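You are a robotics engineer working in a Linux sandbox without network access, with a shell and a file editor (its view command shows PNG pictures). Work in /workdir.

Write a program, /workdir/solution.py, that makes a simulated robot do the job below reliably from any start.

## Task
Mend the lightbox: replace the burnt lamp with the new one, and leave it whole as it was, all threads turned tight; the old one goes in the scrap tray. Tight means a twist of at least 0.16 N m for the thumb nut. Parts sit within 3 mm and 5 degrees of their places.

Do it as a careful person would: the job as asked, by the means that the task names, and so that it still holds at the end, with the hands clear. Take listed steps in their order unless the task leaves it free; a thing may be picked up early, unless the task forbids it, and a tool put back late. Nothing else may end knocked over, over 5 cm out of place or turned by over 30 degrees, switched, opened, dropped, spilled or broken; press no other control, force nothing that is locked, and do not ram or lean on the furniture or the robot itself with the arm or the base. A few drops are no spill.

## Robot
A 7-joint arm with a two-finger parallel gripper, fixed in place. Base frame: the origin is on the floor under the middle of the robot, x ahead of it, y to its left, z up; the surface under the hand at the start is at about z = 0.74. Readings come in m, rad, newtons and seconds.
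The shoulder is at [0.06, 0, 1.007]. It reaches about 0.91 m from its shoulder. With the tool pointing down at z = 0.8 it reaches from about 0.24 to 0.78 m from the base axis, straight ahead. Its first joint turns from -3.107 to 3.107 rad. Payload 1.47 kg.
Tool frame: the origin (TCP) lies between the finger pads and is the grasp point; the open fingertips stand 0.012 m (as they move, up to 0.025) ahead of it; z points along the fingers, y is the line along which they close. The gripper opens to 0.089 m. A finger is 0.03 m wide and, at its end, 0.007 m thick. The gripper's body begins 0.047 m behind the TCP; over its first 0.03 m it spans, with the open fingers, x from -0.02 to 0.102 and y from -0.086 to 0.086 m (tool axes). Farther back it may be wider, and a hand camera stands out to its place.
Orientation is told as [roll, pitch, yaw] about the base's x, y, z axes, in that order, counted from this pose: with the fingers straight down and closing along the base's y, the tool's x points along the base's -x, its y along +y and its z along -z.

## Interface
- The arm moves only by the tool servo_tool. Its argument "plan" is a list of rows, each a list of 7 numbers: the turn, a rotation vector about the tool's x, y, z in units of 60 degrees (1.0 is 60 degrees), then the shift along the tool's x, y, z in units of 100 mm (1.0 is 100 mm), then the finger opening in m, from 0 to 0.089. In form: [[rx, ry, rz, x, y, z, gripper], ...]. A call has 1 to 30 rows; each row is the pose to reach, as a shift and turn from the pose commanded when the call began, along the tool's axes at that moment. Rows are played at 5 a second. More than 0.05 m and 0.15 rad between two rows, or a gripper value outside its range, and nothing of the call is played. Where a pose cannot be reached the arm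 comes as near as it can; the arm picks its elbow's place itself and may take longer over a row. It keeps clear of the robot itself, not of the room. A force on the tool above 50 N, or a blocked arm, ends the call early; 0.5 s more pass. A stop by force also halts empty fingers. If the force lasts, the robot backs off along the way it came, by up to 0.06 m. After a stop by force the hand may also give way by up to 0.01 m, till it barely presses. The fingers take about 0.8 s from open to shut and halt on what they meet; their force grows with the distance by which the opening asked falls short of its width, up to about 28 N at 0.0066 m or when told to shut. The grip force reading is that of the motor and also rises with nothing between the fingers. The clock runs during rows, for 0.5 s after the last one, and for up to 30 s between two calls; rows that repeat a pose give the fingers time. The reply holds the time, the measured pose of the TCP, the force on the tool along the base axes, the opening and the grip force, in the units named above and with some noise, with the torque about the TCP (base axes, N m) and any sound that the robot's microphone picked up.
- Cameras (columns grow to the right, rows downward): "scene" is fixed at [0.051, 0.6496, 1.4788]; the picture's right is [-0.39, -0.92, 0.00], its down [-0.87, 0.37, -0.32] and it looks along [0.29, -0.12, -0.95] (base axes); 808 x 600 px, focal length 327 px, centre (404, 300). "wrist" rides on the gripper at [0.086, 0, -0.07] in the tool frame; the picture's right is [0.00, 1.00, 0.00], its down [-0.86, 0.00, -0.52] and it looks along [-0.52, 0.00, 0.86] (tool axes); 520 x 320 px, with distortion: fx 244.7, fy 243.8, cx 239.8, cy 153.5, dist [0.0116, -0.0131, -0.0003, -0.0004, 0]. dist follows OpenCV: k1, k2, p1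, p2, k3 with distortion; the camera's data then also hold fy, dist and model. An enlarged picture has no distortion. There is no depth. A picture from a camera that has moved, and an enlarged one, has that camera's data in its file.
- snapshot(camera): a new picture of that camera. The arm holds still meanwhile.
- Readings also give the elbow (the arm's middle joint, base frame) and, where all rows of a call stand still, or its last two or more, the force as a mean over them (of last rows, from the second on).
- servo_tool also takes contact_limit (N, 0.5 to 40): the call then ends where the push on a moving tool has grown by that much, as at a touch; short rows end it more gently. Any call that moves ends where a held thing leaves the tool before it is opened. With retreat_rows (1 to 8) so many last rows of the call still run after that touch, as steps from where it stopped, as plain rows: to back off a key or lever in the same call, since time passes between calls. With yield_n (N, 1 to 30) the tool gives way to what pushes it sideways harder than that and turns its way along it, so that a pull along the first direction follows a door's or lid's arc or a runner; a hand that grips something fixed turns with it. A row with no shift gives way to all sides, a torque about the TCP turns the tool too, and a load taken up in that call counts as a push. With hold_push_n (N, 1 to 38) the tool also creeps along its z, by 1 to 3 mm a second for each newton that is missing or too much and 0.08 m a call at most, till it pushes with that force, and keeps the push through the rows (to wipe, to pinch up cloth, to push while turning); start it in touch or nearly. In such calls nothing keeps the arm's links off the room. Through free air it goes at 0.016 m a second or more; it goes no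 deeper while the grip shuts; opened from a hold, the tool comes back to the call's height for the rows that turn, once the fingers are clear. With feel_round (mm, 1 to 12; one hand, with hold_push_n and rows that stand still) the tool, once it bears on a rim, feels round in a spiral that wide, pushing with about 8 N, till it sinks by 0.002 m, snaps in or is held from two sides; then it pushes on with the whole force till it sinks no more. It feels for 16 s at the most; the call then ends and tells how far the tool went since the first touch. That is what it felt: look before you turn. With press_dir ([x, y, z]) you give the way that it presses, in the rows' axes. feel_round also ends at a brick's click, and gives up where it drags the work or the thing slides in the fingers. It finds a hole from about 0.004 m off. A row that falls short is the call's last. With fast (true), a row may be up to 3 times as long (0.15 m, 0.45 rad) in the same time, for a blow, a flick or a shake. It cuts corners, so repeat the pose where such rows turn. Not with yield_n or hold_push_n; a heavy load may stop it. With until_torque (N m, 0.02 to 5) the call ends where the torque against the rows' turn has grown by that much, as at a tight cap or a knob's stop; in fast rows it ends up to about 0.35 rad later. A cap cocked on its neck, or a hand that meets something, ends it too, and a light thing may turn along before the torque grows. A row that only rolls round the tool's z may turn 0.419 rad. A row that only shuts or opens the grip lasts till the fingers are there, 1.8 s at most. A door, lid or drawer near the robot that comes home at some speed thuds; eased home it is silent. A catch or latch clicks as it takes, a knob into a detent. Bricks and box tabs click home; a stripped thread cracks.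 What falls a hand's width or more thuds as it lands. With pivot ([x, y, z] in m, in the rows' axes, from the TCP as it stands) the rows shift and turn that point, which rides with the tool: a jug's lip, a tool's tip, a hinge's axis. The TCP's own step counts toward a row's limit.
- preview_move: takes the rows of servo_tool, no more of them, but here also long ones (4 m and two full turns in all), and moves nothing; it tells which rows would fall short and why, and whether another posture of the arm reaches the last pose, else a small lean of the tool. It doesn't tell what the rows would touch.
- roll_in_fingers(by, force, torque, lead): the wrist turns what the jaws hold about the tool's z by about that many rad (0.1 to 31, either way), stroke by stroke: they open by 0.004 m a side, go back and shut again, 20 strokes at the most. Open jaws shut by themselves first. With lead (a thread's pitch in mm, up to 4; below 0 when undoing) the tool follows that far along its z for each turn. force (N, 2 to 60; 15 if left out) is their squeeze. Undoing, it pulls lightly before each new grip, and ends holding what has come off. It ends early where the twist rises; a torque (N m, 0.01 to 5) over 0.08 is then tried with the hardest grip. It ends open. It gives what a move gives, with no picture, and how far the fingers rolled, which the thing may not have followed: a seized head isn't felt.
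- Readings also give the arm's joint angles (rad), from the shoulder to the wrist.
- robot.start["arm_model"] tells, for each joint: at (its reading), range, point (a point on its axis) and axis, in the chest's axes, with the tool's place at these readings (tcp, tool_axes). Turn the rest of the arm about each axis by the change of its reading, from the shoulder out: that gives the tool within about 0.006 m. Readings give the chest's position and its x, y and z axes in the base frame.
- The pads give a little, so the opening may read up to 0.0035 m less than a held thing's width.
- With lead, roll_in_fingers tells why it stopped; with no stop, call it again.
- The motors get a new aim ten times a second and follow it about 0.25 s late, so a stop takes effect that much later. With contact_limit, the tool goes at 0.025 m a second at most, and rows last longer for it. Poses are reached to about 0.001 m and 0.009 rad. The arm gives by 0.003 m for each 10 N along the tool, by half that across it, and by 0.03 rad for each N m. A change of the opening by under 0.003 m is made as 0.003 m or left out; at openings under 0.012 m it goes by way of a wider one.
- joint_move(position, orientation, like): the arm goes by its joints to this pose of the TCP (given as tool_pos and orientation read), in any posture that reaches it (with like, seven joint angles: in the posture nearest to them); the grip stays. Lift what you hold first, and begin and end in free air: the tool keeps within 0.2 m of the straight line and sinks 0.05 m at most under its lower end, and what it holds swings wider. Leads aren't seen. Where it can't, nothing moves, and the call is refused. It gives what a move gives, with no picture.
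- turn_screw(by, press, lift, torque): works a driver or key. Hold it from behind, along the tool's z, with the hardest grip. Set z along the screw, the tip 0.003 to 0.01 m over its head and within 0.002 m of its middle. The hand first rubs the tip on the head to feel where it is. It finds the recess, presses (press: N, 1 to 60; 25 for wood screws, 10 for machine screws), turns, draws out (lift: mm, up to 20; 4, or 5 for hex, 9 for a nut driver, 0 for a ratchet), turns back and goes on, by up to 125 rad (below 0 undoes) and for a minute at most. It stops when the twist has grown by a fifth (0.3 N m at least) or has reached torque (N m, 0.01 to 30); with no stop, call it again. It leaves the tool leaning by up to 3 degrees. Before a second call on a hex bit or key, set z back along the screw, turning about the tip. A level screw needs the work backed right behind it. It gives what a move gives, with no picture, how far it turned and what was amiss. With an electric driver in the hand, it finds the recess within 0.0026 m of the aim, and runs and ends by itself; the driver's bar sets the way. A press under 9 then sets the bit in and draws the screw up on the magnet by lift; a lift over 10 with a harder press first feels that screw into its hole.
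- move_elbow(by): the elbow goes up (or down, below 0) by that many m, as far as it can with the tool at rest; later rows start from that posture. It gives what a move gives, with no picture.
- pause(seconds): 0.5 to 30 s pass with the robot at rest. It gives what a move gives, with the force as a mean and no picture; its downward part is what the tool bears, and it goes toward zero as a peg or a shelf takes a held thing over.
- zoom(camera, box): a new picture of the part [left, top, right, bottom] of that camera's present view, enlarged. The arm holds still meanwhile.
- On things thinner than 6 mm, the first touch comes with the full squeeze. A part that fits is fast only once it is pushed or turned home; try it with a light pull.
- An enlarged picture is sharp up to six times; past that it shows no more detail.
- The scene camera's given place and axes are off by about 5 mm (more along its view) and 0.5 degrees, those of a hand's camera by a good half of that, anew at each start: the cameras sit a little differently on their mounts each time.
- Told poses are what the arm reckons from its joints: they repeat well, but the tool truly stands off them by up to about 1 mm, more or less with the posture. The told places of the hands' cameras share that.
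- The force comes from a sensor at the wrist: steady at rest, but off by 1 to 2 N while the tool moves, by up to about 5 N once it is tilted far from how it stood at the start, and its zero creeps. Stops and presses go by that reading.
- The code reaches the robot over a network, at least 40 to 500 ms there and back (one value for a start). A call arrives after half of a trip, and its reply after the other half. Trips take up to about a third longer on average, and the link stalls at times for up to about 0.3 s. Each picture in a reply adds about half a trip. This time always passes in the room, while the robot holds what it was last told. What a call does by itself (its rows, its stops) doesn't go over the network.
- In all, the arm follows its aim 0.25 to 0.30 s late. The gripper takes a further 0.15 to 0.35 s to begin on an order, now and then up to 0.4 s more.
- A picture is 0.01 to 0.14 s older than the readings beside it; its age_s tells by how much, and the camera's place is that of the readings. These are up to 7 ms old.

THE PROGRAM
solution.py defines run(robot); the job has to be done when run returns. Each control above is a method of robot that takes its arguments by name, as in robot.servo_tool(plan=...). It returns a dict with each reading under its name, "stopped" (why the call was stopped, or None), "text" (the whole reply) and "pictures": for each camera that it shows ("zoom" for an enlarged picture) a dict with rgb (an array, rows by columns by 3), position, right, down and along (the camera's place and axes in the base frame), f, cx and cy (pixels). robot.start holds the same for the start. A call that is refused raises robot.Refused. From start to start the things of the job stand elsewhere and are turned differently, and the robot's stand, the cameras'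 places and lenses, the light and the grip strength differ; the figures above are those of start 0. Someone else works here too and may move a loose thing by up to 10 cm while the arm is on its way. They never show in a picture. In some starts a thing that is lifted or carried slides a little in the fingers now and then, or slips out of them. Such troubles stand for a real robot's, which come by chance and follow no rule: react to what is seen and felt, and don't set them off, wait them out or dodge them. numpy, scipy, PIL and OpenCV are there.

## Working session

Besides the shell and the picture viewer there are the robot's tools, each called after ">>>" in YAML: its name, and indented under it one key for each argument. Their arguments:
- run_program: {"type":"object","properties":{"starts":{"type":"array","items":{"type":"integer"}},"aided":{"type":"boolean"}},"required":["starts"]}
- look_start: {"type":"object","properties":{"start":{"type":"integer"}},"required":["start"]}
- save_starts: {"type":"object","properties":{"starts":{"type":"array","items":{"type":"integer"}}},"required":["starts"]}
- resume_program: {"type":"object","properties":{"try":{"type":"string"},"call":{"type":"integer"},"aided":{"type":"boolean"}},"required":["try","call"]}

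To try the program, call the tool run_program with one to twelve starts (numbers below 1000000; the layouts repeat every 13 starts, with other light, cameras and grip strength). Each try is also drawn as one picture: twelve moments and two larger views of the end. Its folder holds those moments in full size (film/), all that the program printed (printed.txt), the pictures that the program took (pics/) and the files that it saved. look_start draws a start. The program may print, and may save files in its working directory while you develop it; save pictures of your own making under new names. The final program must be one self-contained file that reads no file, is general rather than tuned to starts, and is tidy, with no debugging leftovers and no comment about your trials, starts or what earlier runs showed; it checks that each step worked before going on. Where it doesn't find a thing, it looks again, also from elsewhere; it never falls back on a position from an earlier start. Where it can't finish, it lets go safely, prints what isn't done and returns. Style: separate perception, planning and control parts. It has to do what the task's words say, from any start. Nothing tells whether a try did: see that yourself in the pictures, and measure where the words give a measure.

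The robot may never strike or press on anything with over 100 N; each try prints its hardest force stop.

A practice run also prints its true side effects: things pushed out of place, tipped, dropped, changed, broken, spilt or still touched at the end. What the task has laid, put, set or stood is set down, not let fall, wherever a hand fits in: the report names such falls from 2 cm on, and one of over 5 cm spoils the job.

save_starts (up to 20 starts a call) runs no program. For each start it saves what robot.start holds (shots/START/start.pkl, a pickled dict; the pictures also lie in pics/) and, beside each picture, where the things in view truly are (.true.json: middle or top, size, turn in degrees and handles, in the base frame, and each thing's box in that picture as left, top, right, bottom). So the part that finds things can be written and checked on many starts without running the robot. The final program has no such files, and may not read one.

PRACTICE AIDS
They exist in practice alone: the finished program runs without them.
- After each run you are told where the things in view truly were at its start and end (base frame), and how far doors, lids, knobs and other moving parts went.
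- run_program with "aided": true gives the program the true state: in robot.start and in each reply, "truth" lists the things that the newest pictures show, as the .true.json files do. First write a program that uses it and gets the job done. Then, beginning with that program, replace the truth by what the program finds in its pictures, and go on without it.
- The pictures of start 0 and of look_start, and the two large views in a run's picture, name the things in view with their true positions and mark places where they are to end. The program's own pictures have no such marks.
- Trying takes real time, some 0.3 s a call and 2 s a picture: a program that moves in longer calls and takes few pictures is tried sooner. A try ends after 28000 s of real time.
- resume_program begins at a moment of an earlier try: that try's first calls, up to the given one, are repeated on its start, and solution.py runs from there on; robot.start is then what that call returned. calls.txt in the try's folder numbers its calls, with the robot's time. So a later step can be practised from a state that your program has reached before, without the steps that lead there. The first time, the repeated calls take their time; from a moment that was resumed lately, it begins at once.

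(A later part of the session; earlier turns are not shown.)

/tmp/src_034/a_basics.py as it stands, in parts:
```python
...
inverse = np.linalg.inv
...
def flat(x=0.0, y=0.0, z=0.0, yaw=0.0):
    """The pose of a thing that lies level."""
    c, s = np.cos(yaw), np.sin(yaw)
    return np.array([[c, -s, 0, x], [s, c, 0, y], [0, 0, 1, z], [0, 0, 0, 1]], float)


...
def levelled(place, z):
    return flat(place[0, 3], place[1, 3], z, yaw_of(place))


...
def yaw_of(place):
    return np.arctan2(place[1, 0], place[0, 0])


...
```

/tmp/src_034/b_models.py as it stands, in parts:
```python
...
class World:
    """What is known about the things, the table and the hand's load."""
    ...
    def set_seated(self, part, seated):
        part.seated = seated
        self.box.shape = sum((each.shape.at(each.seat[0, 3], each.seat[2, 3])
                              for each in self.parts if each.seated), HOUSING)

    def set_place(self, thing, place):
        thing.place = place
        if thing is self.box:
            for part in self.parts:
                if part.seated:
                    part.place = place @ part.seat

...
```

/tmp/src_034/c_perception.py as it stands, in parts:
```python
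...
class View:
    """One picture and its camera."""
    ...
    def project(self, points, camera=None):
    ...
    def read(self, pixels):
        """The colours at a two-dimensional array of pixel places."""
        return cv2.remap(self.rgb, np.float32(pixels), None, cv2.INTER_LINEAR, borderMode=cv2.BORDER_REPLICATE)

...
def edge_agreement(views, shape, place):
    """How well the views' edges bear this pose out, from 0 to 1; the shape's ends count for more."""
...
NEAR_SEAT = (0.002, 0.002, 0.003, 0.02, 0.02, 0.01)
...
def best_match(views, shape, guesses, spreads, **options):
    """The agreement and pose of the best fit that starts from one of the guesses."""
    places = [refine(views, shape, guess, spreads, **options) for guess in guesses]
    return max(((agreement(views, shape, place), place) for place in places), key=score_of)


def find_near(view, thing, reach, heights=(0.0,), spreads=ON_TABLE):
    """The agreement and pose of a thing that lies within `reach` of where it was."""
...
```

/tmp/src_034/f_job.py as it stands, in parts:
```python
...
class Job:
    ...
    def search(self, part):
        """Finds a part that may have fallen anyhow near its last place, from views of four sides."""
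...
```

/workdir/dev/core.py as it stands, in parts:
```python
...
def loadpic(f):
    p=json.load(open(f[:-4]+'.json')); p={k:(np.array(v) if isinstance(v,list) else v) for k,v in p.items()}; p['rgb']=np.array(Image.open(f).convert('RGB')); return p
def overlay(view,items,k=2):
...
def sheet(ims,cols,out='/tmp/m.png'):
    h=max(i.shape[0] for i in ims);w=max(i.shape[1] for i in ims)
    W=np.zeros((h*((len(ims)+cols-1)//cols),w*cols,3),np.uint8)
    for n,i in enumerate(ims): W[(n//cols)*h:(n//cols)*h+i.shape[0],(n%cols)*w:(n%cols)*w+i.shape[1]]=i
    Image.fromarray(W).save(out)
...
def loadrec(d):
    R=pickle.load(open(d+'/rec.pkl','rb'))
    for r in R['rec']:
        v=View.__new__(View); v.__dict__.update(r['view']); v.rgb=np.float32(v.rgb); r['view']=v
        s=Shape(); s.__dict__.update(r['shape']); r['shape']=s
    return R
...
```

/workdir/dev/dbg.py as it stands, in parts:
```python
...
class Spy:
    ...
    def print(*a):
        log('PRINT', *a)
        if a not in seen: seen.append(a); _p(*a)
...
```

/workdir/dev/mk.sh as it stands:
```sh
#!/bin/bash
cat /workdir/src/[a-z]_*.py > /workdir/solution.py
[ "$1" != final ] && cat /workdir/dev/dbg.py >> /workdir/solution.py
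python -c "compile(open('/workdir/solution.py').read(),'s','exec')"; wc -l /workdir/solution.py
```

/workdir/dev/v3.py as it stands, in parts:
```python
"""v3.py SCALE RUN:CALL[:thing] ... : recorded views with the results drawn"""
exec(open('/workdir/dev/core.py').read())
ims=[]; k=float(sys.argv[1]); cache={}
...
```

>>> run_program:
  starts: [70,73]
  aided: true

```text
start 70: the program ran to its end; ended at 1080 s after 375 calls; force stops 0; side effects: none; picture: runs/035_start70/film.png
truly, at the start (base frame, m): lightbox housing middle [0.698, 0.063, 0.768], turned 19.0 degrees; new lamp middle [0.838, -0.027, 0.75], turned -120.0 degrees; sign face middle [0.698, 0.063, 0.765], turned 19.0 degrees; face frame middle [0.698, 0.063, 0.779], turned 19.0 degrees; thumb nut middle [0.598, 0.029, 0.791], turned 19.0 degrees; thumb nut middle [0.799, 0.097, 0.791], turned 19.0 degrees; scrap tray top [0.561, 0.243, 0.744], turned -45.0 degrees; brown mailer right inner wall middle [0.394, 0.331, 0.741], turned to 0.0 degrees (shut 90.0, open 0.0); brown mailer right wall top middle [0.369, 0.355, 0.741], turned to 0.0 degrees (shut 90.0, open 0.0); brown mailer right outer wall middle [0.345, 0.38, 0.741], turned to 0.0 degrees (shut 90.0, open 0.0); scrap tray middle [0.561, 0.243, 0.752], turned -45.0 degrees; brown mailer right back ear middle [0.404, 0.45, 0.741], turned to 0.0 degrees (shut 90.0, open 0.0); brown mailer right front ear middle [0.274, 0.321, 0.741], turned to -0.0 degrees (shut 90.0, open 0.0); brown mailer right lid wing middle [0.462, 0.525, 0.741], turned to 0.0 degrees (shut 90.0, open 0.0); brown mailer middle [0.249, 0.476, 0.741], turned -45.0 degrees; brown mailer back wall middle [0.315, 0.541, 0.741], turned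 to -0.0 degrees (shut 90.0, open 0.0)
truly, at the end (base frame, m): lightbox housing middle [0.698, 0.063, 0.768], turned 18.0 degrees; sign face middle [0.698, 0.063, 0.765], turned 19.0 degrees; face frame middle [0.699, 0.063, 0.779], turned 19.0 degrees; thumb nut middle [0.598, 0.03, 0.791], turned 16.0 degrees; thumb nut middle [0.799, 0.097, 0.791], turned -174.0 degrees; burnt lamp middle [0.561, 0.244, 0.754], turned 45.0 degrees; scrap tray top [0.561, 0.243, 0.744], turned -45.0 degrees; scrap tray middle [0.561, 0.243, 0.752], turned -45.0 degrees; brown mailer right inner wall middle [0.394, 0.331, 0.741], turned to 0.0 degrees (shut 90.0, open 0.0); brown mailer right wall top middle [0.369, 0.355, 0.741], turned to 0.0 degrees (shut 90.0, open 0.0); brown mailer right front ear middle [0.274, 0.321, 0.741], turned to -0.0 degrees (shut 90.0, open 0.0); brown mailer right outer wall middle [0.345, 0.38, 0.741], turned to 0.0 degrees (shut 90.0, open 0.0)
truly, parts that move: brown mailer right inner wall turns from 90 (shut) to 0 (open) degrees: 0 at the start, 0 to 0 on the way, 0 at the end; brown mailer right wall top turns from 90 (shut) to 0 (open) degrees: 0 at the start, 0 to 0 on the way, 0 at the end; brown mailer right outer wall turns from 90 (shut) to 0 (open) degrees: 0 at the start, 0 to 0 on the way, 0 at the end; brown mailer right back ear turns from 90 (shut) to 0 (open) degrees: 0 at the start, 0 to 0 on the way, 0 at the end; brown mailer right front ear turns from 90 (shut) to 0 (open) degrees: -0 at the start, -0 to -0 on the way, -0 at the end; brown mailer right lid wing turns from 90 (shut) to 0 (open) degrees: 0 at the start, 0 to 0 on the way, 0 at the end; brown mailer back wall turns from 90 (shut) to 0 (open) degrees: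 -0 at the start, -0 to -0 on the way, -0 at the end; brown mailer front wall turns from 90 (shut) to 0 (open) degrees: 0 at the start, 0 to 0 on the way, 0 at the end
The lightbox is mended.
calls 375 sim 1079.7 real 765

start 73: the program ran to its end; ended at 1081 s after 379 calls; force stops 0; side effects: none; picture: runs/035_start73/film.png
truly, at the start (base frame, m): lightbox housing middle [0.318, 0.603, 0.768], turned 17.0 degrees; new lamp middle [0.378, 0.408, 0.75], turned -14.0 degrees; sign face middle [0.318, 0.603, 0.765], turned 17.0 degrees; face frame middle [0.318, 0.603, 0.779], turned 17.0 degrees; thumb nut middle [0.217, 0.571, 0.791], turned 17.0 degrees; thumb nut middle [0.419, 0.635, 0.791], turned 17.0 degrees; scrap tray top [0.068, 0.531, 0.744], turned 169.0 degrees; scrap tray middle [0.068, 0.531, 0.752], turned 169.0 degrees
truly, at the end (base frame, m): lightbox housing middle [0.318, 0.603, 0.768], turned 17.0 degrees; sign face middle [0.319, 0.603, 0.765], turned 17.0 degrees; face frame middle [0.319, 0.603, 0.779], turned 17.0 degrees; thumb nut middle [0.217, 0.571, 0.791], turned 31.0 degrees; thumb nut middle [0.42, 0.635, 0.791], turned 46.0 degrees; burnt lamp middle [0.068, 0.533, 0.754], turned 80.0 degrees; scrap tray top [0.068, 0.531, 0.744], turned 169.0 degrees; scrap tray middle [0.068, 0.531, 0.752], turned 169.0 degrees
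truly, parts that move: brown mailer right inner wall turns from 90 (shut) to 0 (open) degrees: 0 at the start, 0 to 0 on the way, 0 at the end; brown mailer right wall top turns from 90 (shut) to 0 (open) degrees: 0 at the start, 0 to 0 on the way, 0 at the end; brown mailer right back ear turns from 90 (shut) to 0 (open) degrees: 0 at the start, 0 to 0 on the way, 0 at the end; brown mailer right outer wall turns from 90 (shut) to 0 (open) degrees: 0 at the start, 0 to 0 on the way, 0 at the end; brown mailer right lid wing turns from 90 (shut) to 0 (open) degrees: 0 at the start, 0 to 0 on the way, 0 at the end; brown mailer right front ear turns from 90 (shut) to 0 (open) degrees: -0 at the start, -0 to -0 on the way, -0 at the end; brown mailer back wall turns from 90 (shut) to 0 (open) degrees: -0 at the start, -0 to -0 on the way, -0 at the end; brown mailer front wall turns from 90 (shut) to 0 (open) degrees: 0 at the start, 0 to 0 on the way, 0 at the end
Mishap: it slipped out of the fingers
The lightbox is mended.
calls 379 sim 1081.3 real 796
```

```bash
cd /workdir; dev/mk.sh final; for s in 70 73; do echo == $s; grep -n -E "sits_right|= check|find_near lightbox" runs/035_start$s/log.txt | grep -A2 sits_right | cut -c1-170; done; ls runs/034_start70/pics | sed -n 80,90p; cat runs/034_start70/pics/353_wrist.json; cat dev/core.py; grep -h "= check" runs/0[23]*_start*/log.txt | wc -l
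```

```text
2069 /workdir/solution.py
== 70
408:> sits_right ['new lamp']
415:   = find_near lightbox 0.012 0.85 (0.6304 0.1037 0.7409 y14.33 t0.04) 0.2s 
416:   = check 0.99 [ 1.   0.4  1.2 -0.5 -1.9 -1.2]
--
454:> sits_right ['sign face']
461:   = find_near lightbox 0.012 0.93 (0.6304 0.1039 0.7421 y14.24 t0.02) 0.1s 
462:   = check 0.92 [ 0.2  0.   1.7 -0.5 -5.3 -0.2]
--
502:> sits_right ['face frame']
509:   = find_near lightbox 0.012 0.83 (0.6307 0.1038 0.7412 y14.37 t0.08) 0.2s 
510:   = check 0.85 [ 0.3  0.   0.8  0.9 -7.6 -0.7]
--
578:> sits_right ['thumb nut']
585:   = find_near lightbox 0.012 0.89 (0.6308 0.1028 0.7408 y13.80 t0.01) 0.2s 
586:   = check 0.94 [ 0.3 -0.   0.9 -1.1  3.6  0. ]
--
655:> sits_right ['thumb nut']
662:   = find_near lightbox 0.012 0.72 (0.6346 0.1029 0.7414 y14.13 t0.04) 0.2s 
663:   = check 0.9 [-1.   0.1 -0.6 -0.2 -2.9 -0. ]
== 73
426:> sits_right ['new lamp']
433:   = find_near lightbox 0.012 0.87 (0.2974 0.5603 0.7400 y18.15 t0.02) 0.2s 
434:   = check 0.98 [ 0.7 -0.   0.3 -0.1  2.9  2.4]
--
473:> sits_right ['sign face']
480:   = find_near lightbox 0.012 0.89 (0.2977 0.5605 0.7404 y18.07 t0.09) 0.1s 
481:   = check 0.93 [ 0.5 -0.1  0.7 -1.4 -1.8 -2.1]
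--
521:> sits_right ['face frame']
528:   = find_near lightbox 0.012 0.84 (0.2982 0.5607 0.7401 y18.12 t0.01) 0.2s 
529:   = check 0.83 [ 0.5 -0.   0.6 -0.5 -6.4  0. ]
--
601:> sits_right ['thumb nut']
608:   = find_near lightbox 0.012 0.78 (0.2998 0.5598 0.7403 y17.59 t0.07) 0.2s 
609:   = check 0.74 [ 0.   0.2  1.3 -0.8  0.1  0.2]
--
679:> sits_right ['thumb nut']
686:   = find_near lightbox 0.012 0.69 (0.3016 0.5572 0.7402 y15.35 t0.00) 0.3s 
687:   = find_near lightbox 0.15 0.69 (0.3010 0.5589 0.7403 y16.34 t0.02) 1.4s 
302_wrist.png
304_wrist.json
304_wrist.png
312_wrist.json
312_wrist.png
353_wrist.json
353_wrist.png
355_wrist.json
355_wrist.png
357_wrist.json
357_wrist.png
{"position": [0.7771, 0.1405, 0.9351], "right": [0.2386, -0.9711, -0.0055], "down": [-0.8293, -0.2066, 0.5192], "along": [-0.5054, -0.1193, -0.8546], "f": 244.7, "cx": 239.8, "cy": 153.5, "fy": 243.8, "dist": [0.0116, -0.0131, -0.0003, -0.0004, 0], "model": "radial", "age_s": 0.019}import sys,pickle,glob,json,os
for f in sorted(glob.glob('/workdir/src/[a-z]_*.py')): exec(compile(open(f).read(),f,'exec'),globals())
np.set_printoptions(precision=4,suppress=True,linewidth=170)
from PIL import Image
def loadpic(f):
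    p=json.load(open(f[:-4]+'.json')); p={k:(np.array(v) if isinstance(v,list) else v) for k,v in p.items()}; p['rgb']=np.array(Image.open(f).convert('RGB')); return p
def overlay(view,items,k=2):
    im=cv2.resize(np.uint8(view.rgb*(0.6+0.4*view.open[...,None])+np.array([0,50,0])*(1-view.open[...,None])),None,fx=k,fy=k,interpolation=cv2.INTER_CUBIC)
    for shape,place in items:
        pts,n,px,st,_=match_edges(view,shape,place,1.5)
        u=view.project(carried(place,pts))
        for a,b,s in zip(u,px,st):
            good=s>0.4 and norm(a-b)<1
            cv2.circle(im,tuple(int(round(x*16)) for x in ((a+0.5)*k-0.5)),16,(0,255,0) if good else (255,0,255),-1,cv2.LINE_AA,4)
    return im
def sheet(ims,cols,out='/tmp/m.png'):
    h=max(i.shape[0] for i in ims);w=max(i.shape[1] for i in ims)
    W=np.zeros((h*((len(ims)+cols-1)//cols),w*cols,3),np.uint8)
    for n,i in enumerate(ims): W[(n//cols)*h:(n//cols)*h+i.shape[0],(n%cols)*w:(n%cols)*w+i.shape[1]]=i
    Image.fromarray(W).save(out)
def tpose(t,z=None): return flat(t['centre'][0],t['centre'][1],t['foot_top_z'][0] if z is None else z,np.radians(t['yaw']))
def loadrec(d):
    R=pickle.load(open(d+'/rec.pkl','rb'))
    for r in R['rec']:
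        v=View.__new__(View); v.__dict__.update(r['view']); v.rgb=np.float32(v.rgb); r['view']=v
        s=Shape(); s.__dict__.update(r['shape']); r['shape']=s
    return R
import re,ast
def readings(d):
    out={}
    for l in open(d+'/log.txt'):
        m=re.match(r'#(\d+) (servo|move_|roll_).* t [\d.]+ (\[.*?\]) (\[.*?\])',l)
        if m: out[int(m[1])]=tool_pose(dict(tool_pos=ast.literal_eval(m[3]),orientation=ast.literal_eval(m[4])))
    return out
132
```

```bash
cd /workdir; sed -n 1,275p src/c_perception.py
```

```text
# ---------------------------------------------------------------------------------------------
# Perception: from pictures to poses
# ---------------------------------------------------------------------------------------------

DIRECTIONS = 8
UNSEEN = 0.35           # what an edge or a colour counts for where it is out of sight


class View:
    """One picture and its camera."""

    def __init__(self, picture, correction, grey=None):
        self.rgb = np.float32(picture['rgb'][..., :3])
        self.told = pose(picture['position'])
        axes = np.column_stack([picture['right'], picture['down'], picture['along']])
        self.told[:3, :3] = Rotation.from_matrix(axes).as_matrix()
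        self.camera = self.told @ correction
        self.focal = np.array([picture['f'], picture.get('fy', picture['f'])])
        self.centre = np.array([picture['cx'], picture['cy']])
        self.lens = picture.get('dist', np.zeros(5))
        self.grey = self.usual_grey() if grey is None else grey
        self.open = np.zeros(self.rgb.shape[:2], np.uint8)
        self.open[3:-3, 3:-3] = 1

    def usual_grey(self):
        pixels = self.rgb[::4, ::4].reshape(-1, 3)
        plain = (pixels.max(1) < 1.25 * pixels.min(1)) & (abs(pixels.mean(1) - 120) < 55)
        return np.median(pixels[plain], 0) if plain.sum() > 50 else np.full(3, 120.0)

    def project(self, points, camera=None):
        local = carried(inverse(self.camera if camera is None else camera), points)
        depth = np.maximum(local[..., 2], 1e-3)
        x, y = np.clip(local[..., 0] / depth, -9, 9), np.clip(local[..., 1] / depth, -9, 9)
        k1, k2, p1, p2, k3 = self.lens
        r2 = np.minimum(x * x + y * y, 2.5)
        gain = 1 + r2 * (k1 + r2 * (k2 + r2 * k3))
        bent = np.stack([x * gain + 2 * p1 * x * y + p2 * (r2 + 2 * x * x),
                         y * gain + 2 * p2 * x * y + p1 * (r2 + 2 * y * y)], -1)
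        return bent * self.focal + self.centre

    def cover(self, place, blocks, margin=2):
        """Leaves out the part of the picture that these blocks take up, and `margin` pixels round it."""
        for low, high in blocks:
            corners = carried(place, list(itertools.product(*zip(low, high))))
            hull = cv2.convexHull(np.int32(np.round(self.project(corners))))
            cv2.fillConvexPoly(self.open, hull, 0)
            cv2.polylines(self.open, [hull], True, 0, 2 * margin + 1)

    def read(self, pixels):
        """The colours at a two-dimensional array of pixel places."""
        return cv2.remap(self.rgb, np.float32(pixels), None, cv2.INTER_LINEAR, borderMode=cv2.BORDER_REPLICATE)

    def cells(self, pixels):
        """The rows and columns that are nearest to these pixel places."""
        cells = np.clip(np.round(pixels[..., ::-1]), 0, np.subtract(self.open.shape, 1)).astype(int)
        return cells[..., 0], cells[..., 1]

    def shows(self, pixels):
        return self.open[self.cells(pixels)] > 0

    def strengths(self):
        return edge_strengths(cv2.GaussianBlur(self.rgb, (0, 0), 0.7))

    def traces(self, points, directions):
        """How clearly edges of the picture run through these points in space, in these directions."""
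        pixels = self.project(points)
        way = self.project(points + 1e-3 * directions) - pixels
        bins = np.round(np.arctan2(way[..., 0], way[..., 1]) * DIRECTIONS / np.pi).astype(int) % DIRECTIONS
        return np.where(self.shows(pixels), self.strengths[(bins, *self.cells(pixels))], UNSEEN)

    def likeness(self, rgb, colour):
        """How well these pixel values match the named colour, from 0 to 1, the table being grey."""
        red, green, blue = np.moveaxis(np.log((rgb + 4) / (self.grey + 4)), -1, 0)
        light = (red + green + blue) / 3
        tint = np.maximum(abs(red - blue), 1.5 * abs(red - green))
        if colour == 'red':
            return ramp(red - green, 0.4, 0.7)
        if colour == 'blue':
            return ramp(blue - red, 0.3, 0.6)
        if colour == 'other than blue':
            return ramp(blue - red, 0.6, 0.3)
        if colour == 'brown':
            return ramp(red - blue, 0.2, 0.45) * ramp(red - green, 0.8, 0.6)
        if colour == 'yellow':
            return ramp(red - blue, 0.12, 0.3)
        if colour == 'white':
            return ramp(light, 0.1, 0.35) * ramp(tint, 0.45, 0.3)
        if colour == 'paper':
            return ramp(light, 0.22, 0.38) * ramp(tint, 0.2, 0.12)
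        if colour == 'dark':
            return ramp(light, -0.1, -0.45) * ramp(tint, 0.5, 0.3)
        return ramp(tint, 0.2, 0.1) * ramp(light, -0.9, -0.65) * ramp(light, 0.42, 0.3)


def square(place, reach, cell):
    """A grid of points in the pose's x-y plane; the first index runs along x, the second along y."""
    steps = np.arange(-round(reach / cell), round(reach / cell) + 1) * cell
    x, y = np.meshgrid(steps, steps, indexing='ij')
    return carried(place, np.stack([x, y, np.zeros_like(x)], -1))


def edge_strengths(rgb, step=1):
    """How clearly the cells of a picture lie on an edge of each direction, counted from its first axis."""
    gx, gy = np.gradient(rgb, axis=(0, 1))
    scale = 3 * (rgb.mean(2) + 30) ** 2
    xx, xy, yy = [cv2.blur((a * b).sum(2) / scale, (3, 3))[::step, ::step] for a, b in ((gx, gx), (gx, gy), (gy, gy))]
    turns = np.float32(np.arange(DIRECTIONS) * np.pi / DIRECTIONS)[:, None, None]
    along = np.maximum(np.cos(turns) ** 2 * xx + np.sin(2 * turns) * xy + np.sin(turns) ** 2 * yy, 0)
    sharp = np.maximum(np.sqrt(np.maximum(xx + yy - along, 0)) - np.sqrt(along), 0)
    return sharp ** 2 / (sharp ** 2 + 0.018 ** 2)


def top_view(views, points, colours):
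    """Maps over a level grid, at half its fineness: edges by direction, and the given colours."""
    size = points[::2, ::2].shape[:2]
    maps = {key: np.full(size, 0.25 * 0.01, np.float32) for key in [*range(DIRECTIONS), *colours]}
    count = np.full(size, 0.01, np.float32)
    for view in views:
        pixels = view.project(points)
        seen = np.float32(view.shows(pixels[::2, ::2]))
        if not seen.any():
            continue
        rgb = cv2.GaussianBlur(view.read(pixels), (0, 0), 0.7)
        for k, strength in enumerate(edge_strengths(rgb, 2)):
            maps[k] += seen * strength
        for colour in colours:
            maps[colour] += seen * view.likeness(rgb[::2, ::2], colour)
        count += seen
    return {key: total / count for key, total in maps.items()}


def candidates(views, shape, around, reach, cell, turns, count):
    """The best matches of the shape among the poses shifted and turned in the plane of `around`."""
    edges = shape.edges[(shape.edges[:, 7] > 0) & ~shape.hidden(shape.edges[:, :3], 10 * UP)]
    edges = edges[::1 + len(edges) // 200]
    lengthwise = abs(edges[:, 3]) > 0.99
    paint = [(colour, spots[~shape.hidden(spots, 10 * UP)]) for colour, spots in shape.paint]
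    paint = [(colour, spots) for colour, spots in paint if len(spots)]
    points = np.vstack([edges[:, :3]] + [spots for _, spots in paint])
    colours = [colour for colour, spots in paint for _ in spots]
    share = min(0.5, 1.5 * lengthwise.mean())
    weights = np.concatenate([np.where(lengthwise, share / lengthwise.sum(), (1 - share) / (~lengthwise).sum())]
                             + [np.full(len(spots), 0.7 / len(spots) / len(paint)) for _, spots in paint])
    heights = np.round(points[:, 2], 4)
    inner, border = round(reach / cell), int(norm(points[:, :2], axis=1).max() / cell) + 2
    maps = {z: top_view(views, square(around @ flat(z=z), (inner + border) * cell, cell / 2), set(colours))
            for z in set(heights)}
    side = 2 * inner + 1
    best, best_turn = np.zeros((side, side), np.float32), np.zeros((side, side))
    for turn in turns:
        starts = border + np.round(carried(flat(yaw=turn), points)[:, :2] / cell).astype(int)
        bins = np.round((np.arctan2(edges[:, 4], edges[:, 3]) + turn) * DIRECTIONS / np.pi).astype(int)
        score = np.zeros_like(best)
        for (i, j), z, key, weight in zip(starts, heights, [*(bins % DIRECTIONS), *colours], weights):
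            score += float(weight) * maps[z][key][i:i + side, j:j + side]
        best_turn[score > best] = turn
        best = np.maximum(best, score)
    found = []
    while len(found) < count and best.any():
        i, j = np.unravel_index(best.argmax(), best.shape)
        found.append(around @ flat((i - inner) * cell, (j - inner) * cell, 0, best_turn[i, j]))
        cv2.circle(best, (int(j), int(i)), 3, 0, -1)
    return found


def match_edges(view, shape, place, reach):
    """Pairs the shape's visible edge points with picture edges up to `reach` pixels beside them.

    Gives the points, the edges' normals in the picture, the pixels found, their strengths and
    which of the edges run lengthwise.
    """
    eye = carried(inverse(place), view.camera[:3, 3])
    points, along, radius = shape.edges[:, :3], shape.edges[:, 3:6], shape.edges[:, 6:7]
    aside = np.cross(along, points - eye)
    points = points + radius * aside / (norm(aside, axis=1, keepdims=True) + 1e-9)
    pixels = view.project(carried(place, points))
    along = view.project(carried(place, points + 1e-3 * along)) - pixels
    along /= norm(along, axis=1, keepdims=True) + 1e-9
    keep = view.shows(pixels) & ~shape.hidden(points, eye)
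    points, pixels, along = points[keep], pixels[keep], along[keep]
    normals, lengthwise = along[:, ::-1] * [1, -1], abs(shape.edges[keep, 3]) > 0.99
    if not keep.any():
        return points, normals, pixels, np.zeros(0), lengthwise
    steps = np.arange(-reach - 1, reach + 1.1, 0.5)
    line = pixels[:, None] + steps[:, None] * normals[:, None]
    profile = sum(view.read(line + shift * along[:, None]) for shift in (-1, 0, 1)) / 3
    slope = norm(profile[:, 2:] - profile[:, :-2], axis=2)
    before, here, after = slope[:, :-2], slope[:, 1:-1], slope[:, 2:]
    strength = here / (profile[:, 2:-2].mean(2) + 30) * (here >= before) * (here > after)
    strength = strength ** 2 / (strength ** 2 + 0.06 ** 2)
    row, peak = np.arange(len(points)), (strength * np.exp(-(steps[2:-2] / reach) ** 2)).argmax(1)
    bend = np.minimum(before - 2 * here + after, -1e-6)[row, peak]
    offset = steps[2:-2][peak] + 0.25 * np.clip((before - after)[row, peak] / bend, -1, 1)
    return points, normals, pixels + offset[:, None] * normals, strength[row, peak], lengthwise


def fit(views, shape, arrange, spreads, reaches=(5, 4, 3, 2, 2, 1.5, 1.5)):
    """The parameters, each about its spread from zero, that lay the shape's edges on the views' edges.

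    arrange(parameters, number of the view) gives the poses of the shape and of that view's camera.
    """
    spreads = np.array(spreads, float)
    values = np.zeros(len(spreads))
    for reach in reaches:
        stiffness, pull = np.eye(len(values)), -values
        for number, view in enumerate(views):
            place, view.camera = arrange(values * spreads, number)
            points, normals, pixels, strength, _ = match_edges(view, shape, place, reach)

            def misses(varied):
                moved, camera = arrange(varied * spreads, number)
                return ((view.project(carried(moved, points), camera) - pixels) * normals).sum(1)

            miss = misses(values)
            slopes = np.column_stack([(misses(values + 0.01 * step) - miss) / 0.01
                                      for step in np.eye(len(values))])
            weights = strength / (1 + (miss / (0.4 * reach)) ** 2) ** 2
            stiffness += slopes.T @ (weights[:, None] * slopes)
            pull -= slopes.T @ (weights * miss)
        values = values + np.linalg.solve(stiffness, pull)
    return values * spreads


def refine(views, shape, place, spreads, **options):
    """The pose near `place` that fits best; spreads are for its x, y, z and its turns about them."""
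    cameras = [view.camera for view in views]
    change = fit(views, shape, lambda v, n: (place @ pose(v[:3], v[3:]), cameras[n]), spreads, **options)
    return place @ pose(change[:3], change[3:])


def edge_agreement(views, shape, place):
    """How well the views' edges bear this pose out, from 0 to 1; the shape's ends count for more."""
    sides, ends = [], []
    for view in views:
        points, _, pixels, strength, lengthwise = match_edges(view, shape, place, 1.5)
        support = strength * ramp(norm(pixels - view.project(carried(place, points)), axis=1), 1.4, 0.7)
        sides.extend(support[lengthwise])
        ends.extend(support[~lengthwise])
    if len(ends) < 4 or len(sides) + len(ends) < 25:
        return 0.0
    return (np.mean(sides + ends) + np.mean(ends)) / 2


def tints(views, shape, place):
    """For each colour of the shape, how well its spots that are in sight have this colour."""
    found = {colour: [] for colour, _ in shape.paint}
    for view in views:
        eye = carried(inverse(place), view.camera[:3, 3])
        for colour, spots in shape.paint:
            pixels = view.project(carried(place, spots))
            pixels = pixels[view.shows(pixels) & ~shape.hidden(spots, eye)]
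            if len(pixels):
                found[colour].extend(view.likeness(view.read(pixels[None])[0], colour))
    return list(found.values())


def agreement(views, shape, place):
    """How well the views bear this pose out, from 0 to 1, by the edges and the colours."""
    return edge_agreement(views, shape, place) * ramp(np.mean(sum(tints(views, shape, place), []) or [1]), 0.1, 0.4)


ON_TABLE = (0.004, 0.004, 0.0005, 0.002, 0.002, 0.04)
UNSURE_HEIGHT = (0.004, 0.004, 0.004, 0.005, 0.005, 0.04)
ASKEW = (0.004, 0.004, 0.004, 0.15, 0.05, 0.04)
HELD_FAST = (0.0007, 0.0007, 0.0005, 0.002, 0.0005, 0.005)
SLID_IN_HAND = (0.0007, 0.0007, 0.002, 0.002, 0.015, 0.005)
NEAR_SEAT = (0.002, 0.002, 0.003, 0.02, 0.02, 0.01)
GOOD_MATCH, FAIR_MATCH = 0.7, 0.5


def score_of(match):
    return match[0]
```

```bash
cd /workdir; grep -n -A8 "sits_right \['thumb" runs/035_start73/log.txt | tail -3; sed -n 679,705p runs/035_start73/log.txt | cut -c1-150 | grep -v "^#"; cat > /tmp/chk.py <<'E'
exec(open('/workdir/dev/core.py').read())
ims=[]
for s,calls in ((70,(353,355,458)),(73,(339,341,456))):
    R=loadrec(f'/workdir/runs/035_start{s}')
    rs=[r for r in R['rec'] if r['fn']=='find_near' and r['thing']=='lightbox']
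    ref=rs[-6]
    # last full box pose with first nut
    log=open(f'/workdir/runs/035_start{s}/log.txt').read()
    w=World()
    for p in w.parts: w.set_seated(p,False)
    for p in (w.lamp,w.face,w.frame,w.nuts[0]): w.set_seated(p,True)
    for c in calls:
        v=View(loadpic(f'/workdir/runs/034_start{s}/pics/{c}_wrist.png'),R['corr'],R['grey'])
        v.open=rs[-1]['view'].open.copy()
        prior={70:flat(0.6308,0.1035,0.7408,np.radians(14)),73:flat(0.2998,0.5598,0.7403,np.radians(17.6))}[s]
        best=None
        for pr in (prior,prior@flat(yaw=np.pi)):
            w.set_place(w.box,pr)
            m,pl=find_near(v,w.box,0.012)
            if best is None or m>best[0]: best=m,pl
        m,pl=best
        w.set_place(w.box,levelled(pl,prior[2,3]))
        n=w.nuts[0]
        mm,np_=best_match([v],n.shape,[n.place],NEAR_SEAT)
        print(s,c,round(m,2),pl[:3,3],np.degrees(yaw_of(pl)).round(1),'nut',round(mm,2),(1e3*(inverse(n.place)@np_)[:3,3]).round(1), 'edges',round(edge_agreement([v],n.shape,np_),2))
        im=overlay(v,[(n.shape,np_)],5); u=v.project(n.place[:3,3])*5
        x,y=np.int32(u); ims.append(im[max(0,y-220):y+180,x-200:x+200])
sheet(ims,3)
E
python /tmp/chk.py; grep -n "^NUT\b\|^NUT =" -A8 src/b_models.py; grep -n "def disc\|def ring\|def circle\|def cylinder" -A16 src/b_models.py
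```

```text
685-   aimerr [ 0.2 -0.2 -0.   1.7 -2.1  2.7]
686-   = find_near lightbox 0.012 0.69 (0.3016 0.5572 0.7402 y15.35 t0.00) 0.3s 
687-   = find_near lightbox 0.15 0.69 (0.3010 0.5589 0.7403 y16.34 t0.02) 1.4s 
> sits_right ['thumb nut']
> locate ['lightbox']
> look []
    T lightb 0.302 0.560 0.768 17 0; new la 0.302 0.560 0.754 17 0; sign f 0.302 0.560 0.765 17 0; face f 0.303 0.560 0.779 17 0; thumb  0.201 0.529 0
   aimerr [ 0.2 -0.2 -0.   1.7 -2.1  2.7]
   = find_near lightbox 0.012 0.69 (0.3016 0.5572 0.7402 y15.35 t0.00) 0.3s 
   = find_near lightbox 0.15 0.69 (0.3010 0.5589 0.7403 y16.34 t0.02) 1.4s 
   = check 0.92 [-0.   0.  -0.2 -1.2 -1.2  0.1]
> put_box_back []
> locate ['lightbox']
> look []
    T lightb 0.302 0.560 0.768 17 0; new la 0.302 0.560 0.754 17 0; sign f 0.302 0.560 0.765 17 0; face f 0.303 0.560 0.779 17 0; thumb  0.201 0.529 0
   aimerr [-0.1  0.1  0.2 -0.  -2.7  1.7]
   = find_near lightbox 0.012 0.82 (0.3006 0.5604 0.7400 y17.61 t0.01) 0.3s 
> slide_box ['(0.3170 0.6033 0.7403 y17.89 t0.00)']
> reach_down ['lightbox', '(0.3006 0.5604 0.7958 y17.61 t0.00)', '']
70 353 0.64 [0.6311 0.1049 0.7415] 14.2 nut 0.44 [-0.1  0.  -0.5] edges 0.44
70 355 0.86 [0.6293 0.1047 0.7408] 13.9 nut 0.87 [ 0.1 -0.4  1.2] edges 0.87
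70 458 0.87 [0.6295 0.1048 0.7407] 14.2 nut 0.94 [ 0.3 -0.2  1.1] edges 0.94
73 339 0.75 [0.2968 0.5649 0.7401] 18.7 nut 0.86 [ 1.3 -0.5  3.8] edges 0.86
73 341 0.75 [0.2966 0.5647 0.7404] -161.3 nut 0.35 [0.1 0.4 0.4] edges 0.35
73 456 0.82 [0.2971 0.5645 0.7403] 18.6 nut 0.74 [0.5 0.1 1.8] edges 0.74
115:NUT = (ring(0.0121, 0.014, 24) + ring(0.0037, 0.014, 12) + rod(0.013, 0.004, 0.013)
116-       + block(0.012, 0.005, 0.002, 0.013) + block(0.005, 0.012, 0.002, 0.013) + block(0.009, 0.009, 0.002, 0.013))
117-TRAY = (Shape(blocks=walls(0.0986, 0.0434, 0.098, 0.0428, 0, 0.025).blocks) + outline(0.0985, 0.0432, 0.025)
118-        + pair(edge((0, -0.038, TRAY_FLOOR), (0, 0.038, TRAY_FLOOR)), 0.098)
119-        + painted('blue', lattice(0.090, 0.035, 0.025, 8, 4))
120-        + painted('other than blue', lattice(0.135, 0.025, 0.025, 2, 3), lattice(0.070, 0.075, 0.025, 4, 2)))
121-
122-WIDE_OPEN = 0.089
123-FINGERS_DOWN = np.diag([1.0, -1.0, -1.0, 1.0])
52:def ring(radius, z, count):
53-    turns = np.linspace(0, 2 * np.pi, count, endpoint=False)
54-    return Shape([[radius * c, radius * s, z, -s, c, 0, 0, 1]
55-                  for c, s in zip(np.cos(turns), np.sin(turns))])
56-
57-
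58-def rod(radius, low, high):
59-    return sum((edge((0, 0, low), (0, 0, high), False, side) for side in (radius, -radius)), Shape())
60-
61-
62-def block(x, y, low, high):
63-    return Shape(blocks=[[(-x, -y, low), (x, y, high)]])
64-
65-
66-def bar(x, y, low, high):
67-    return block(x, y, low, high) + outline(x, y, high) + outline(x, y, low, False)
68-
```

View /tmp/m.png

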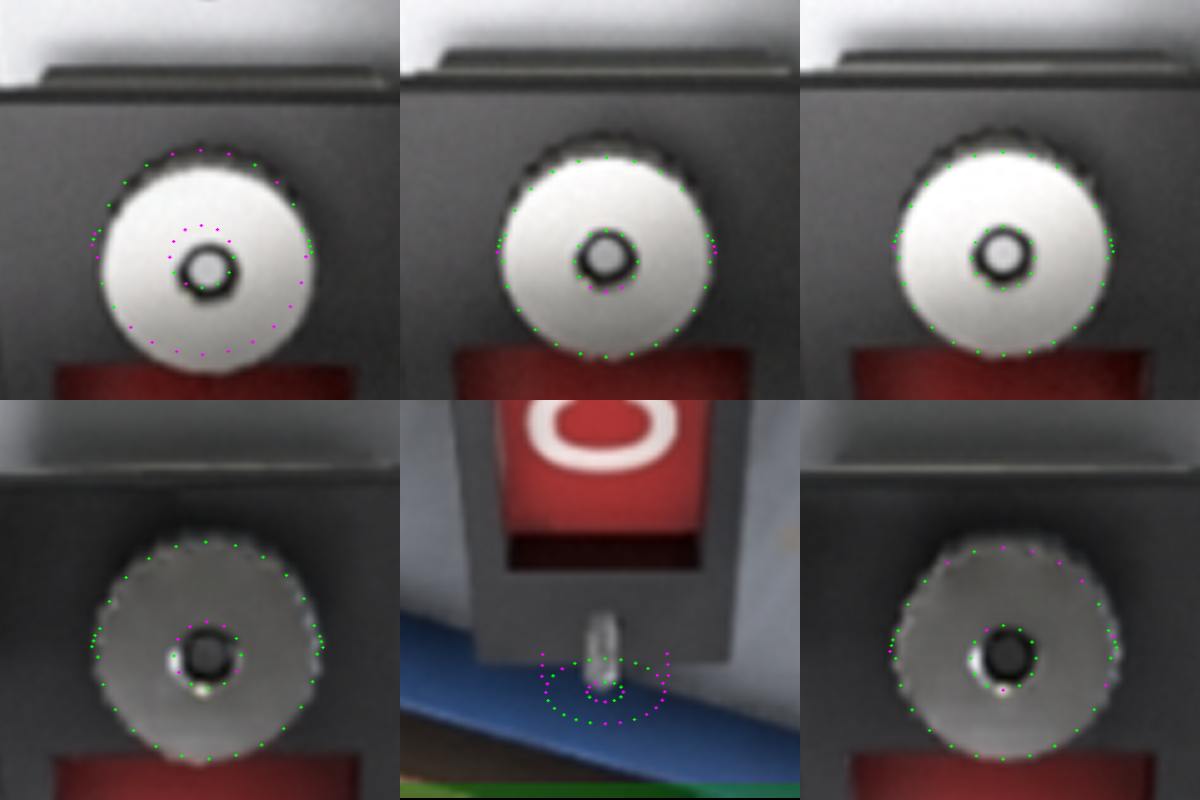

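```bash
cd /workdir; grep -n "THREAD_LENGTH =\|STROKE =\|STROKE_LEAD =\|STROKE,\|PITCH\|NUT_PLAY =" src/*.py; grep -n "def stroke" -A60 src/e_control.py | cut -d- -f2-; python dev/lg.py 035_70 285 345 v | cut -c1-170 | sed -n 1,75p
```

```text
src/b_models.py:100:THREAD_LENGTH, THREAD_PITCH = 0.006, 0.001
src/e_control.py:13:STROKE = 3.0            # the turn of a nut for each grip
src/e_control.py:14:STROKE_LEAD = THREAD_PITCH * STROKE / (2 * np.pi)
src/e_control.py:15:NUT_PLAY = 0.011        # how much wider than a nut the fingers open between strokes
src/e_control.py:16:SPIRAL_PITCH = 0.0012
src/e_control.py:109:               for k, (radius, turn) in enumerate(zip(radii, 2 * np.pi * radii / SPIRAL_PITCH))]
src/e_control.py:165:                                                  lead=float(np.sign(by)) * THREAD_PITCH * 1000)
146:    def stroke(self, nut, way, rise, **options):
        """Opens, turns back, grips and gives the nut between the fingers one stroke.

        `way` is 1 for undoing and -1 for doing up. The hand stands where the stroke is to end,
        `rise` short of its height there. False if the stroke was stopped.
        """
        end = self.aim
        back = [end @ flat(yaw=way * STROKE * k / 8) for k in range(9)]
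        self.loaded = False
        self.play(back + back[-1:], [nut.size[1] + NUT_PLAY] * 9 + [0.0])
        done = self.play([raised(tool, rise * k / 8) for k, tool in enumerate(back[::-1])], **options)
        if not self.grips(nut):
            raise Mishap('the nut is not between the fingers')
        return done

    def twist(self, by, torque):
        """Turns the nut with the hardest grip; True if the twist rose to the torque. It ends open."""
        self.loaded = False
        self.reading = self.robot.roll_in_fingers(by=by, force=40, torque=torque,
                                                  lead=float(np.sign(by)) * THREAD_PITCH * 1000)
        self.aim, self.opening = self.tool, min(self.gap, WIDE_OPEN)
        why = self.reading['stopped'] or ''
        if 'nothing' in why:
            raise Mishap('the nut is not between the fingers')
        return 'rose to the torque' in why

    def pull(self, distance):
        """Pulls the held thing up a little and lets it back; gives the force that this took."""
        start = self.aim
        self.rest()
        slack = self.load[0][2]
        self.follow([raised(start, distance)] * 2)
        taut = self.load[0][2]
        self.follow([start])
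        return slack - taut


285 s9 torque:0.3 [.7331,.1293,.8177] F[-1.4,0.0,0.0] M[.08,-.13,-.01] 0.0261 
286 s10  [.7332,.1288,.8179] F[-0.3,-0.8,0.1] M[.06,-.06,.02] 0.0261 
287 s9 torque:0.3 [.7329,.1289,.8175] F[-0.7,-0.6,-0.1] M[.04,-.08,.01] 0.0261 
288 s10  [.7331,.1286,.8177] F[-0.8,-0.5,-0.3] M[.04,-.01,.0] 0.0257 
289 s9 torque:0.3 [.733,.129,.8173] F[0.1,-0.4,0.2] M[.06,-.05,.03] 0.0257 
290 s10  [.7332,.1286,.8172] F[-0.3,-0.5,0.2] M[.05,-.05,.02] 0.0257 
291 s9 torque:0.3 [.7329,.1293,.8166] F[1.1,1.0,-0.1] M[.07,-.06,.03] 0.0257 
292 s10  [.7329,.1286,.8171] F[-0.1,-0.8,0.1] M[.06,-.07,.01] 0.0261 
293 s9 torque:0.3 [.7329,.1281,.8165] F[-2.5,-2.1,0.4] M[.01,-.14,.03] 0.0261 
294 s10  [.7325,.129,.8166] F[0.1,-0.1,0.4] M[.01,-.04,.03] 0.0261 
295 s9 torque:0.3 [.7326,.1288,.8161] F[-0.4,0.0,0.1] M[.0,-.07,.01] 0.0261 
296 s10  [.7329,.129,.8158] F[-0.7,-0.3,0.3] M[.06,-.02,.0] 0.0254 
297 s9 torque:0.3 [.7329,.1282,.8153] F[-1.4,-1.8,0.6] M[.03,.0,.03] 0.0254 
298 s10  [.7327,.1287,.8154] F[-0.4,-0.3,-0.1] M[.03,-.05,.02] 0.0257 
299 s9 torque:0.3 [.7327,.1285,.815] F[-1.5,-1.0,0.0] M[.04,-.05,-.02] 0.0257 
300 s10  [.733,.1289,.8151] F[-1.2,-0.8,0.6] M[.04,-.03,.03] 0.0261 
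301 s9 torque:0.3 [.7333,.1284,.8147] F[-0.4,-0.3,0.7] M[.04,-.09,.04] 0.0261 
302 s10  [.7332,.1286,.8143] F[-0.5,-0.8,0.2] M[.02,.01,.02] 0.0257 
303 s9 torque:0.3 [.733,.1288,.8137] F[-0.6,-0.6,0.2] M[.07,-.06,.0] 0.0257 
304 s10  [.7329,.1289,.8137] F[-1.2,-0.2,-0.1] M[.04,-.07,.03] 0.0254 
305 s9 torque:0.3 [.733,.1284,.8132] F[-2.0,-0.7,0.0] M[.07,-.16,-.02] 0.0254 
306 s2  [.7331,.1285,.8132] F[-0.75,-0.37,-0.05] M[.03,-.04,.01] 0.0371 
307 s26  [.733,.1289,.8127] F[-0.62,-0.4,0.21] M[.04,-.09,.01] 0.0371 
308 r0 by:3.0,force:40,torque:0.24,lead:1.0 [.733,.1286,.8124] F[-0.59,-0.49,0.04] M[.07,-.07,.01] 0.0382 ['fingers rolled: 3.002', 'strokes: 2']
309 s2  [.733,.1286,.8124] F[-0.48,-0.5,0.04] M[.07,-.07,.01] 0.0382 
310 s29  [.7335,.1296,.8134] F[-0.65,-0.02,-0.05] M[.01,-.08,.01] 0.0382 
311 r0 by:3.0,force:40,torque:0.24,lead:1.0 [.7332,.1276,.813] F[-0.2,-0.44,0.07] M[.06,-.03,.01] 0.0382 ['fingers rolled: 1.85', 'strokes: 3', 'stopped: the twist at the
312 s2  [.7332,.1276,.813] F[-0.29,-0.52,0.08] M[.07,-.03,.01] 0.0382 
313 s4  [.7329,.1278,.8334] F[-0.48,-0.21,0.17] M[.0,-.07,.0] 0.0382 
313 > sits_right [thumb nut]
313 > locate [lightbox]
314 s9  [.6939,.1201,.8661] F[-0.51,-0.15,0.38] M[.01,-.05,.01] 0.0889 
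315 T lightb .630 .102 .768 14 0; new la .631 .103 .754 -166 0; sign f .630 .102 .765 14 0; face f .631 .102 .779 14 0; thumb  .733 .127 .791 -179 0
315  = find_near lightbox .012 .89 (.6308 .1028 .7408 y13.80 t0.01)
315  = check .94 [ .3 -0. .9 -1.1 3.6 . ]
315 > install [thumb nut]
315 > fetch [thumb nut]
315 > locate [thumb nut]
316 s11  [.6134,.1854,.8658] F[-0.35,-0.15,0.26] M[.03,-.02,.01] 0.0889 
317  = find_near thumb nut .012 .98 (.6718 .2042 .7411 y10.40 t0.00)
317 > reach_down [thumb nut, (.6718 .2042 .7686 y18.46 t0.00)]
318 s10  [.672,.2042,.8343] F[-0.23,-0.16,0.18] M[.04,-.03,.01] 0.0421 
319 s11 t:5.0 [.672,.2043,.7824] F[-0.6,-0.2,0.4] M[.02,-.08,.01] 0.0421 
320 s5 t:3.0 [.6718,.2039,.769] F[-0.2,-0.1,0.5] M[.01,-.01,.01] 0.0421 
321 s2  [.6717,.204,.7691] F[-0.12,-0.2,0.61] M[.03,-.01,.01] 0.0261 
321 > lift [thumb nut, (.0001 -0.0000 .0280 y8.06 t0.11)]
322 s6  [.672,.2042,.7925] F[-0.57,-0.3,0.09] M[.03,-.07,.0] 0.0261 
322 > insert [thumb nut]
322 > locate [lightbox, ]
323 s16  [.4879,.0726,.8412] F[-0.62,-0.28,-0.04] M[.02,-.06,.0] 0.0261 
324 T thumb  .487 .072 .819 41 1
324  = fast .88 [-0.5 .1 .3 -0. -0. -0. ]
324  = find_near lightbox .012 .81 (.6327 .1011 .7410 y12.68 t0.03)
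324 > slide_on [(.5297 .0777 .8188 y6.89 t0.11)]
325 s9  [.5289,.0778,.8385] F[-0.47,-0.2,0.1] M[.02,-.08,.01] 0.0261 
325  settled [-0.7 -0.2 .3 -2. -2. 1.7]
326 s2 t:5.0 [.5288,.0779,.8315] F[-0.5,0.0,0.4] M[.0,-.06,.0] 0.0261 
327 s8 t:2.5 [.5295,.0781,.8247] F[-0.3,-0.1,0.6] M[.0,-.03,.01] 0.0261 ["stopped in row 7
327 > wiggle []
328 s30 hold_push_n:3.0 [.5307,.0763,.8189] F[0.47,-2.02,3.26] M[-.07,-.17,.01] 0.0261 
329 s3 t:4.0 [.5307,.0764,.8189] F[2.1,-0.2,-0.1] M[-.1,-.1,.0] 0.0261 ["stopped in row 3
329 > screw_on [thumb nut]
330 s2  [.5291,.0778,.819] F[0.2,-0.44,0.06] M[.04,-.08,.01] 0.0367 
331 s16  [.5303,.0765,.8186] F[-0.51,-0.04,0.35] M[.0,-.08,.01] 0.0367 
332 s10  [.53,.0761,.8181] F[-1.4,-0.5,0.5] M[.04,-.07,.02] 0.0261 
333 s9 torque:0.3 [.53,.0769,.8178] F[-0.1,1.6,0.5] M[.04,.0,.04] 0.0261 
334 s10  [.5305,.0759,.8182] F[-0.6,-0.4,0.6] M[.02,-.01,.03] 0.0254 
335 s9 torque:0.3 [.5306,.076,.8178] F[-0.3,-0.1,0.3] M[.06,-.01,.03] 0.0254 
336 s10  [.5303,.0761,.8177] F[-0.3,-0.4,0.5] M[.05,-.05,.02] 0.0257 
337 s9 torque:0.3 [.5304,.0762,.8173] F[-0.4,0.1,0.4] M[.07,-.03,-.01] 0.0257 
338 s10  [.5303,.0762,.8174] F[-0.3,-0.3,0.3] M[.04,-.03,.02] 0.0261 
339 s9 torque:0.3 [.5302,.0761,.8169] F[-0.1,0.4,0.2] M[-.01,.01,.01] 0.0261 
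340 s10  [.5301,.0763,.8163] F[-0.7,-0.3,0.2] M[.01,-.03,.01] 0.0257 
341 s9 torque:0.3 [.5303,.0758,.8159] F[-0.3,-0.4,0.4] M[.03,.0,.03] 0.0257 
342 s10  [.5299,.0762,.816] F[0.2,-0.6,0.4] M[.06,-.04,.03] 0.0254 
```

```bash
cd /workdir; python - <<'E'
import glob,re,numpy as np
tot=[]
for f in sorted(glob.glob('runs/0[23]*_start*/log.txt')):
    on=False
    for l in open(f):
        if l.startswith('> screw_on'): on=True; n=0; r=0; early=0
        elif on and l.startswith('#') and "until_torque" in l:
            n+=1; early+= 'stopped' in l
        elif on and 'fingers rolled' in l:
            r+=abs(float(re.search(r'rolled: (-?[\d.]+)',l)[1]))
        elif on and (l.startswith('> sits') or l.startswith('!!')):
            on=False; tot.append((f.split('/')[1],n,early,round(r,1),round(3*n+r,1),l[:2]))
print(len(tot)); print(sorted(t[4] for t in tot)); print([t for t in tot if t[2] or t[5]=='!!' or t[1]!=11])
ch=[]
for f in sorted(glob.glob('runs/0[23]*_start*/log.txt')):
    part=None
    for l in open(f):
        if l.startswith('> sits_right'): part=l.split("'")[1]
        elif part and '= check' in l:
            v=re.findall(r'-?\d+\.?\d*',l); ch.append((part,float(v[0]),*map(float,v[1:4]))); part=None
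for p in sorted({c[0] for c in ch}):
    a=np.array([c[1:] for c in ch if c[0]==p]); print(p,len(a),'score min',np.sort(a[:,0])[:4],'xy max',np.sort(np.hypot(a[:,1],a[:,2]))[-4:].round(1),'z',np.sort(a[:,3])[[0,1,-3,-2,-1]])
E
```

```text
52
[37.8, 37.8, 37.8, 37.8, 37.8, 37.8, 37.8, 37.8, 37.8, 37.8, 37.8, 37.8, 37.8, 37.8, 37.8, 37.8, 37.8, 37.8, 37.8, 37.8, 37.8, 37.8, 37.8, 37.8, 37.9, 37.9, 37.9, 37.9, 37.9, 37.9, 37.9, 37.9, 37.9, 37.9, 37.9, 37.9, 37.9, 37.9, 37.9, 37.9, 37.9, 38.0, 38.0, 38.0, 38.0, 38.1, 38.1, 38.2, 38.2, 38.2, 38.3, 38.8]
[]
face frame 25 score min [0.67 0.74 0.76 0.8 ] xy max [0.9 1.2 1.3 1.6] z [-1.5 -1.3  0.8  0.8  1.4]
new lamp 26 score min [0.76 0.78 0.82 0.82] xy max [0.9 0.9 1.1 1.1] z [0.2 0.3 1.8 2.  2.1]
sign face 25 score min [0.84 0.85 0.86 0.88] xy max [0.5 0.5 0.5 0.8] z [0.5 0.6 1.8 1.8 2. ]
thumb nut 56 score min [0.42 0.46 0.46 0.47] xy max [0.8 1.  1.  1.2] z [-1.  -1.   1.9  2.4  2.5]
```

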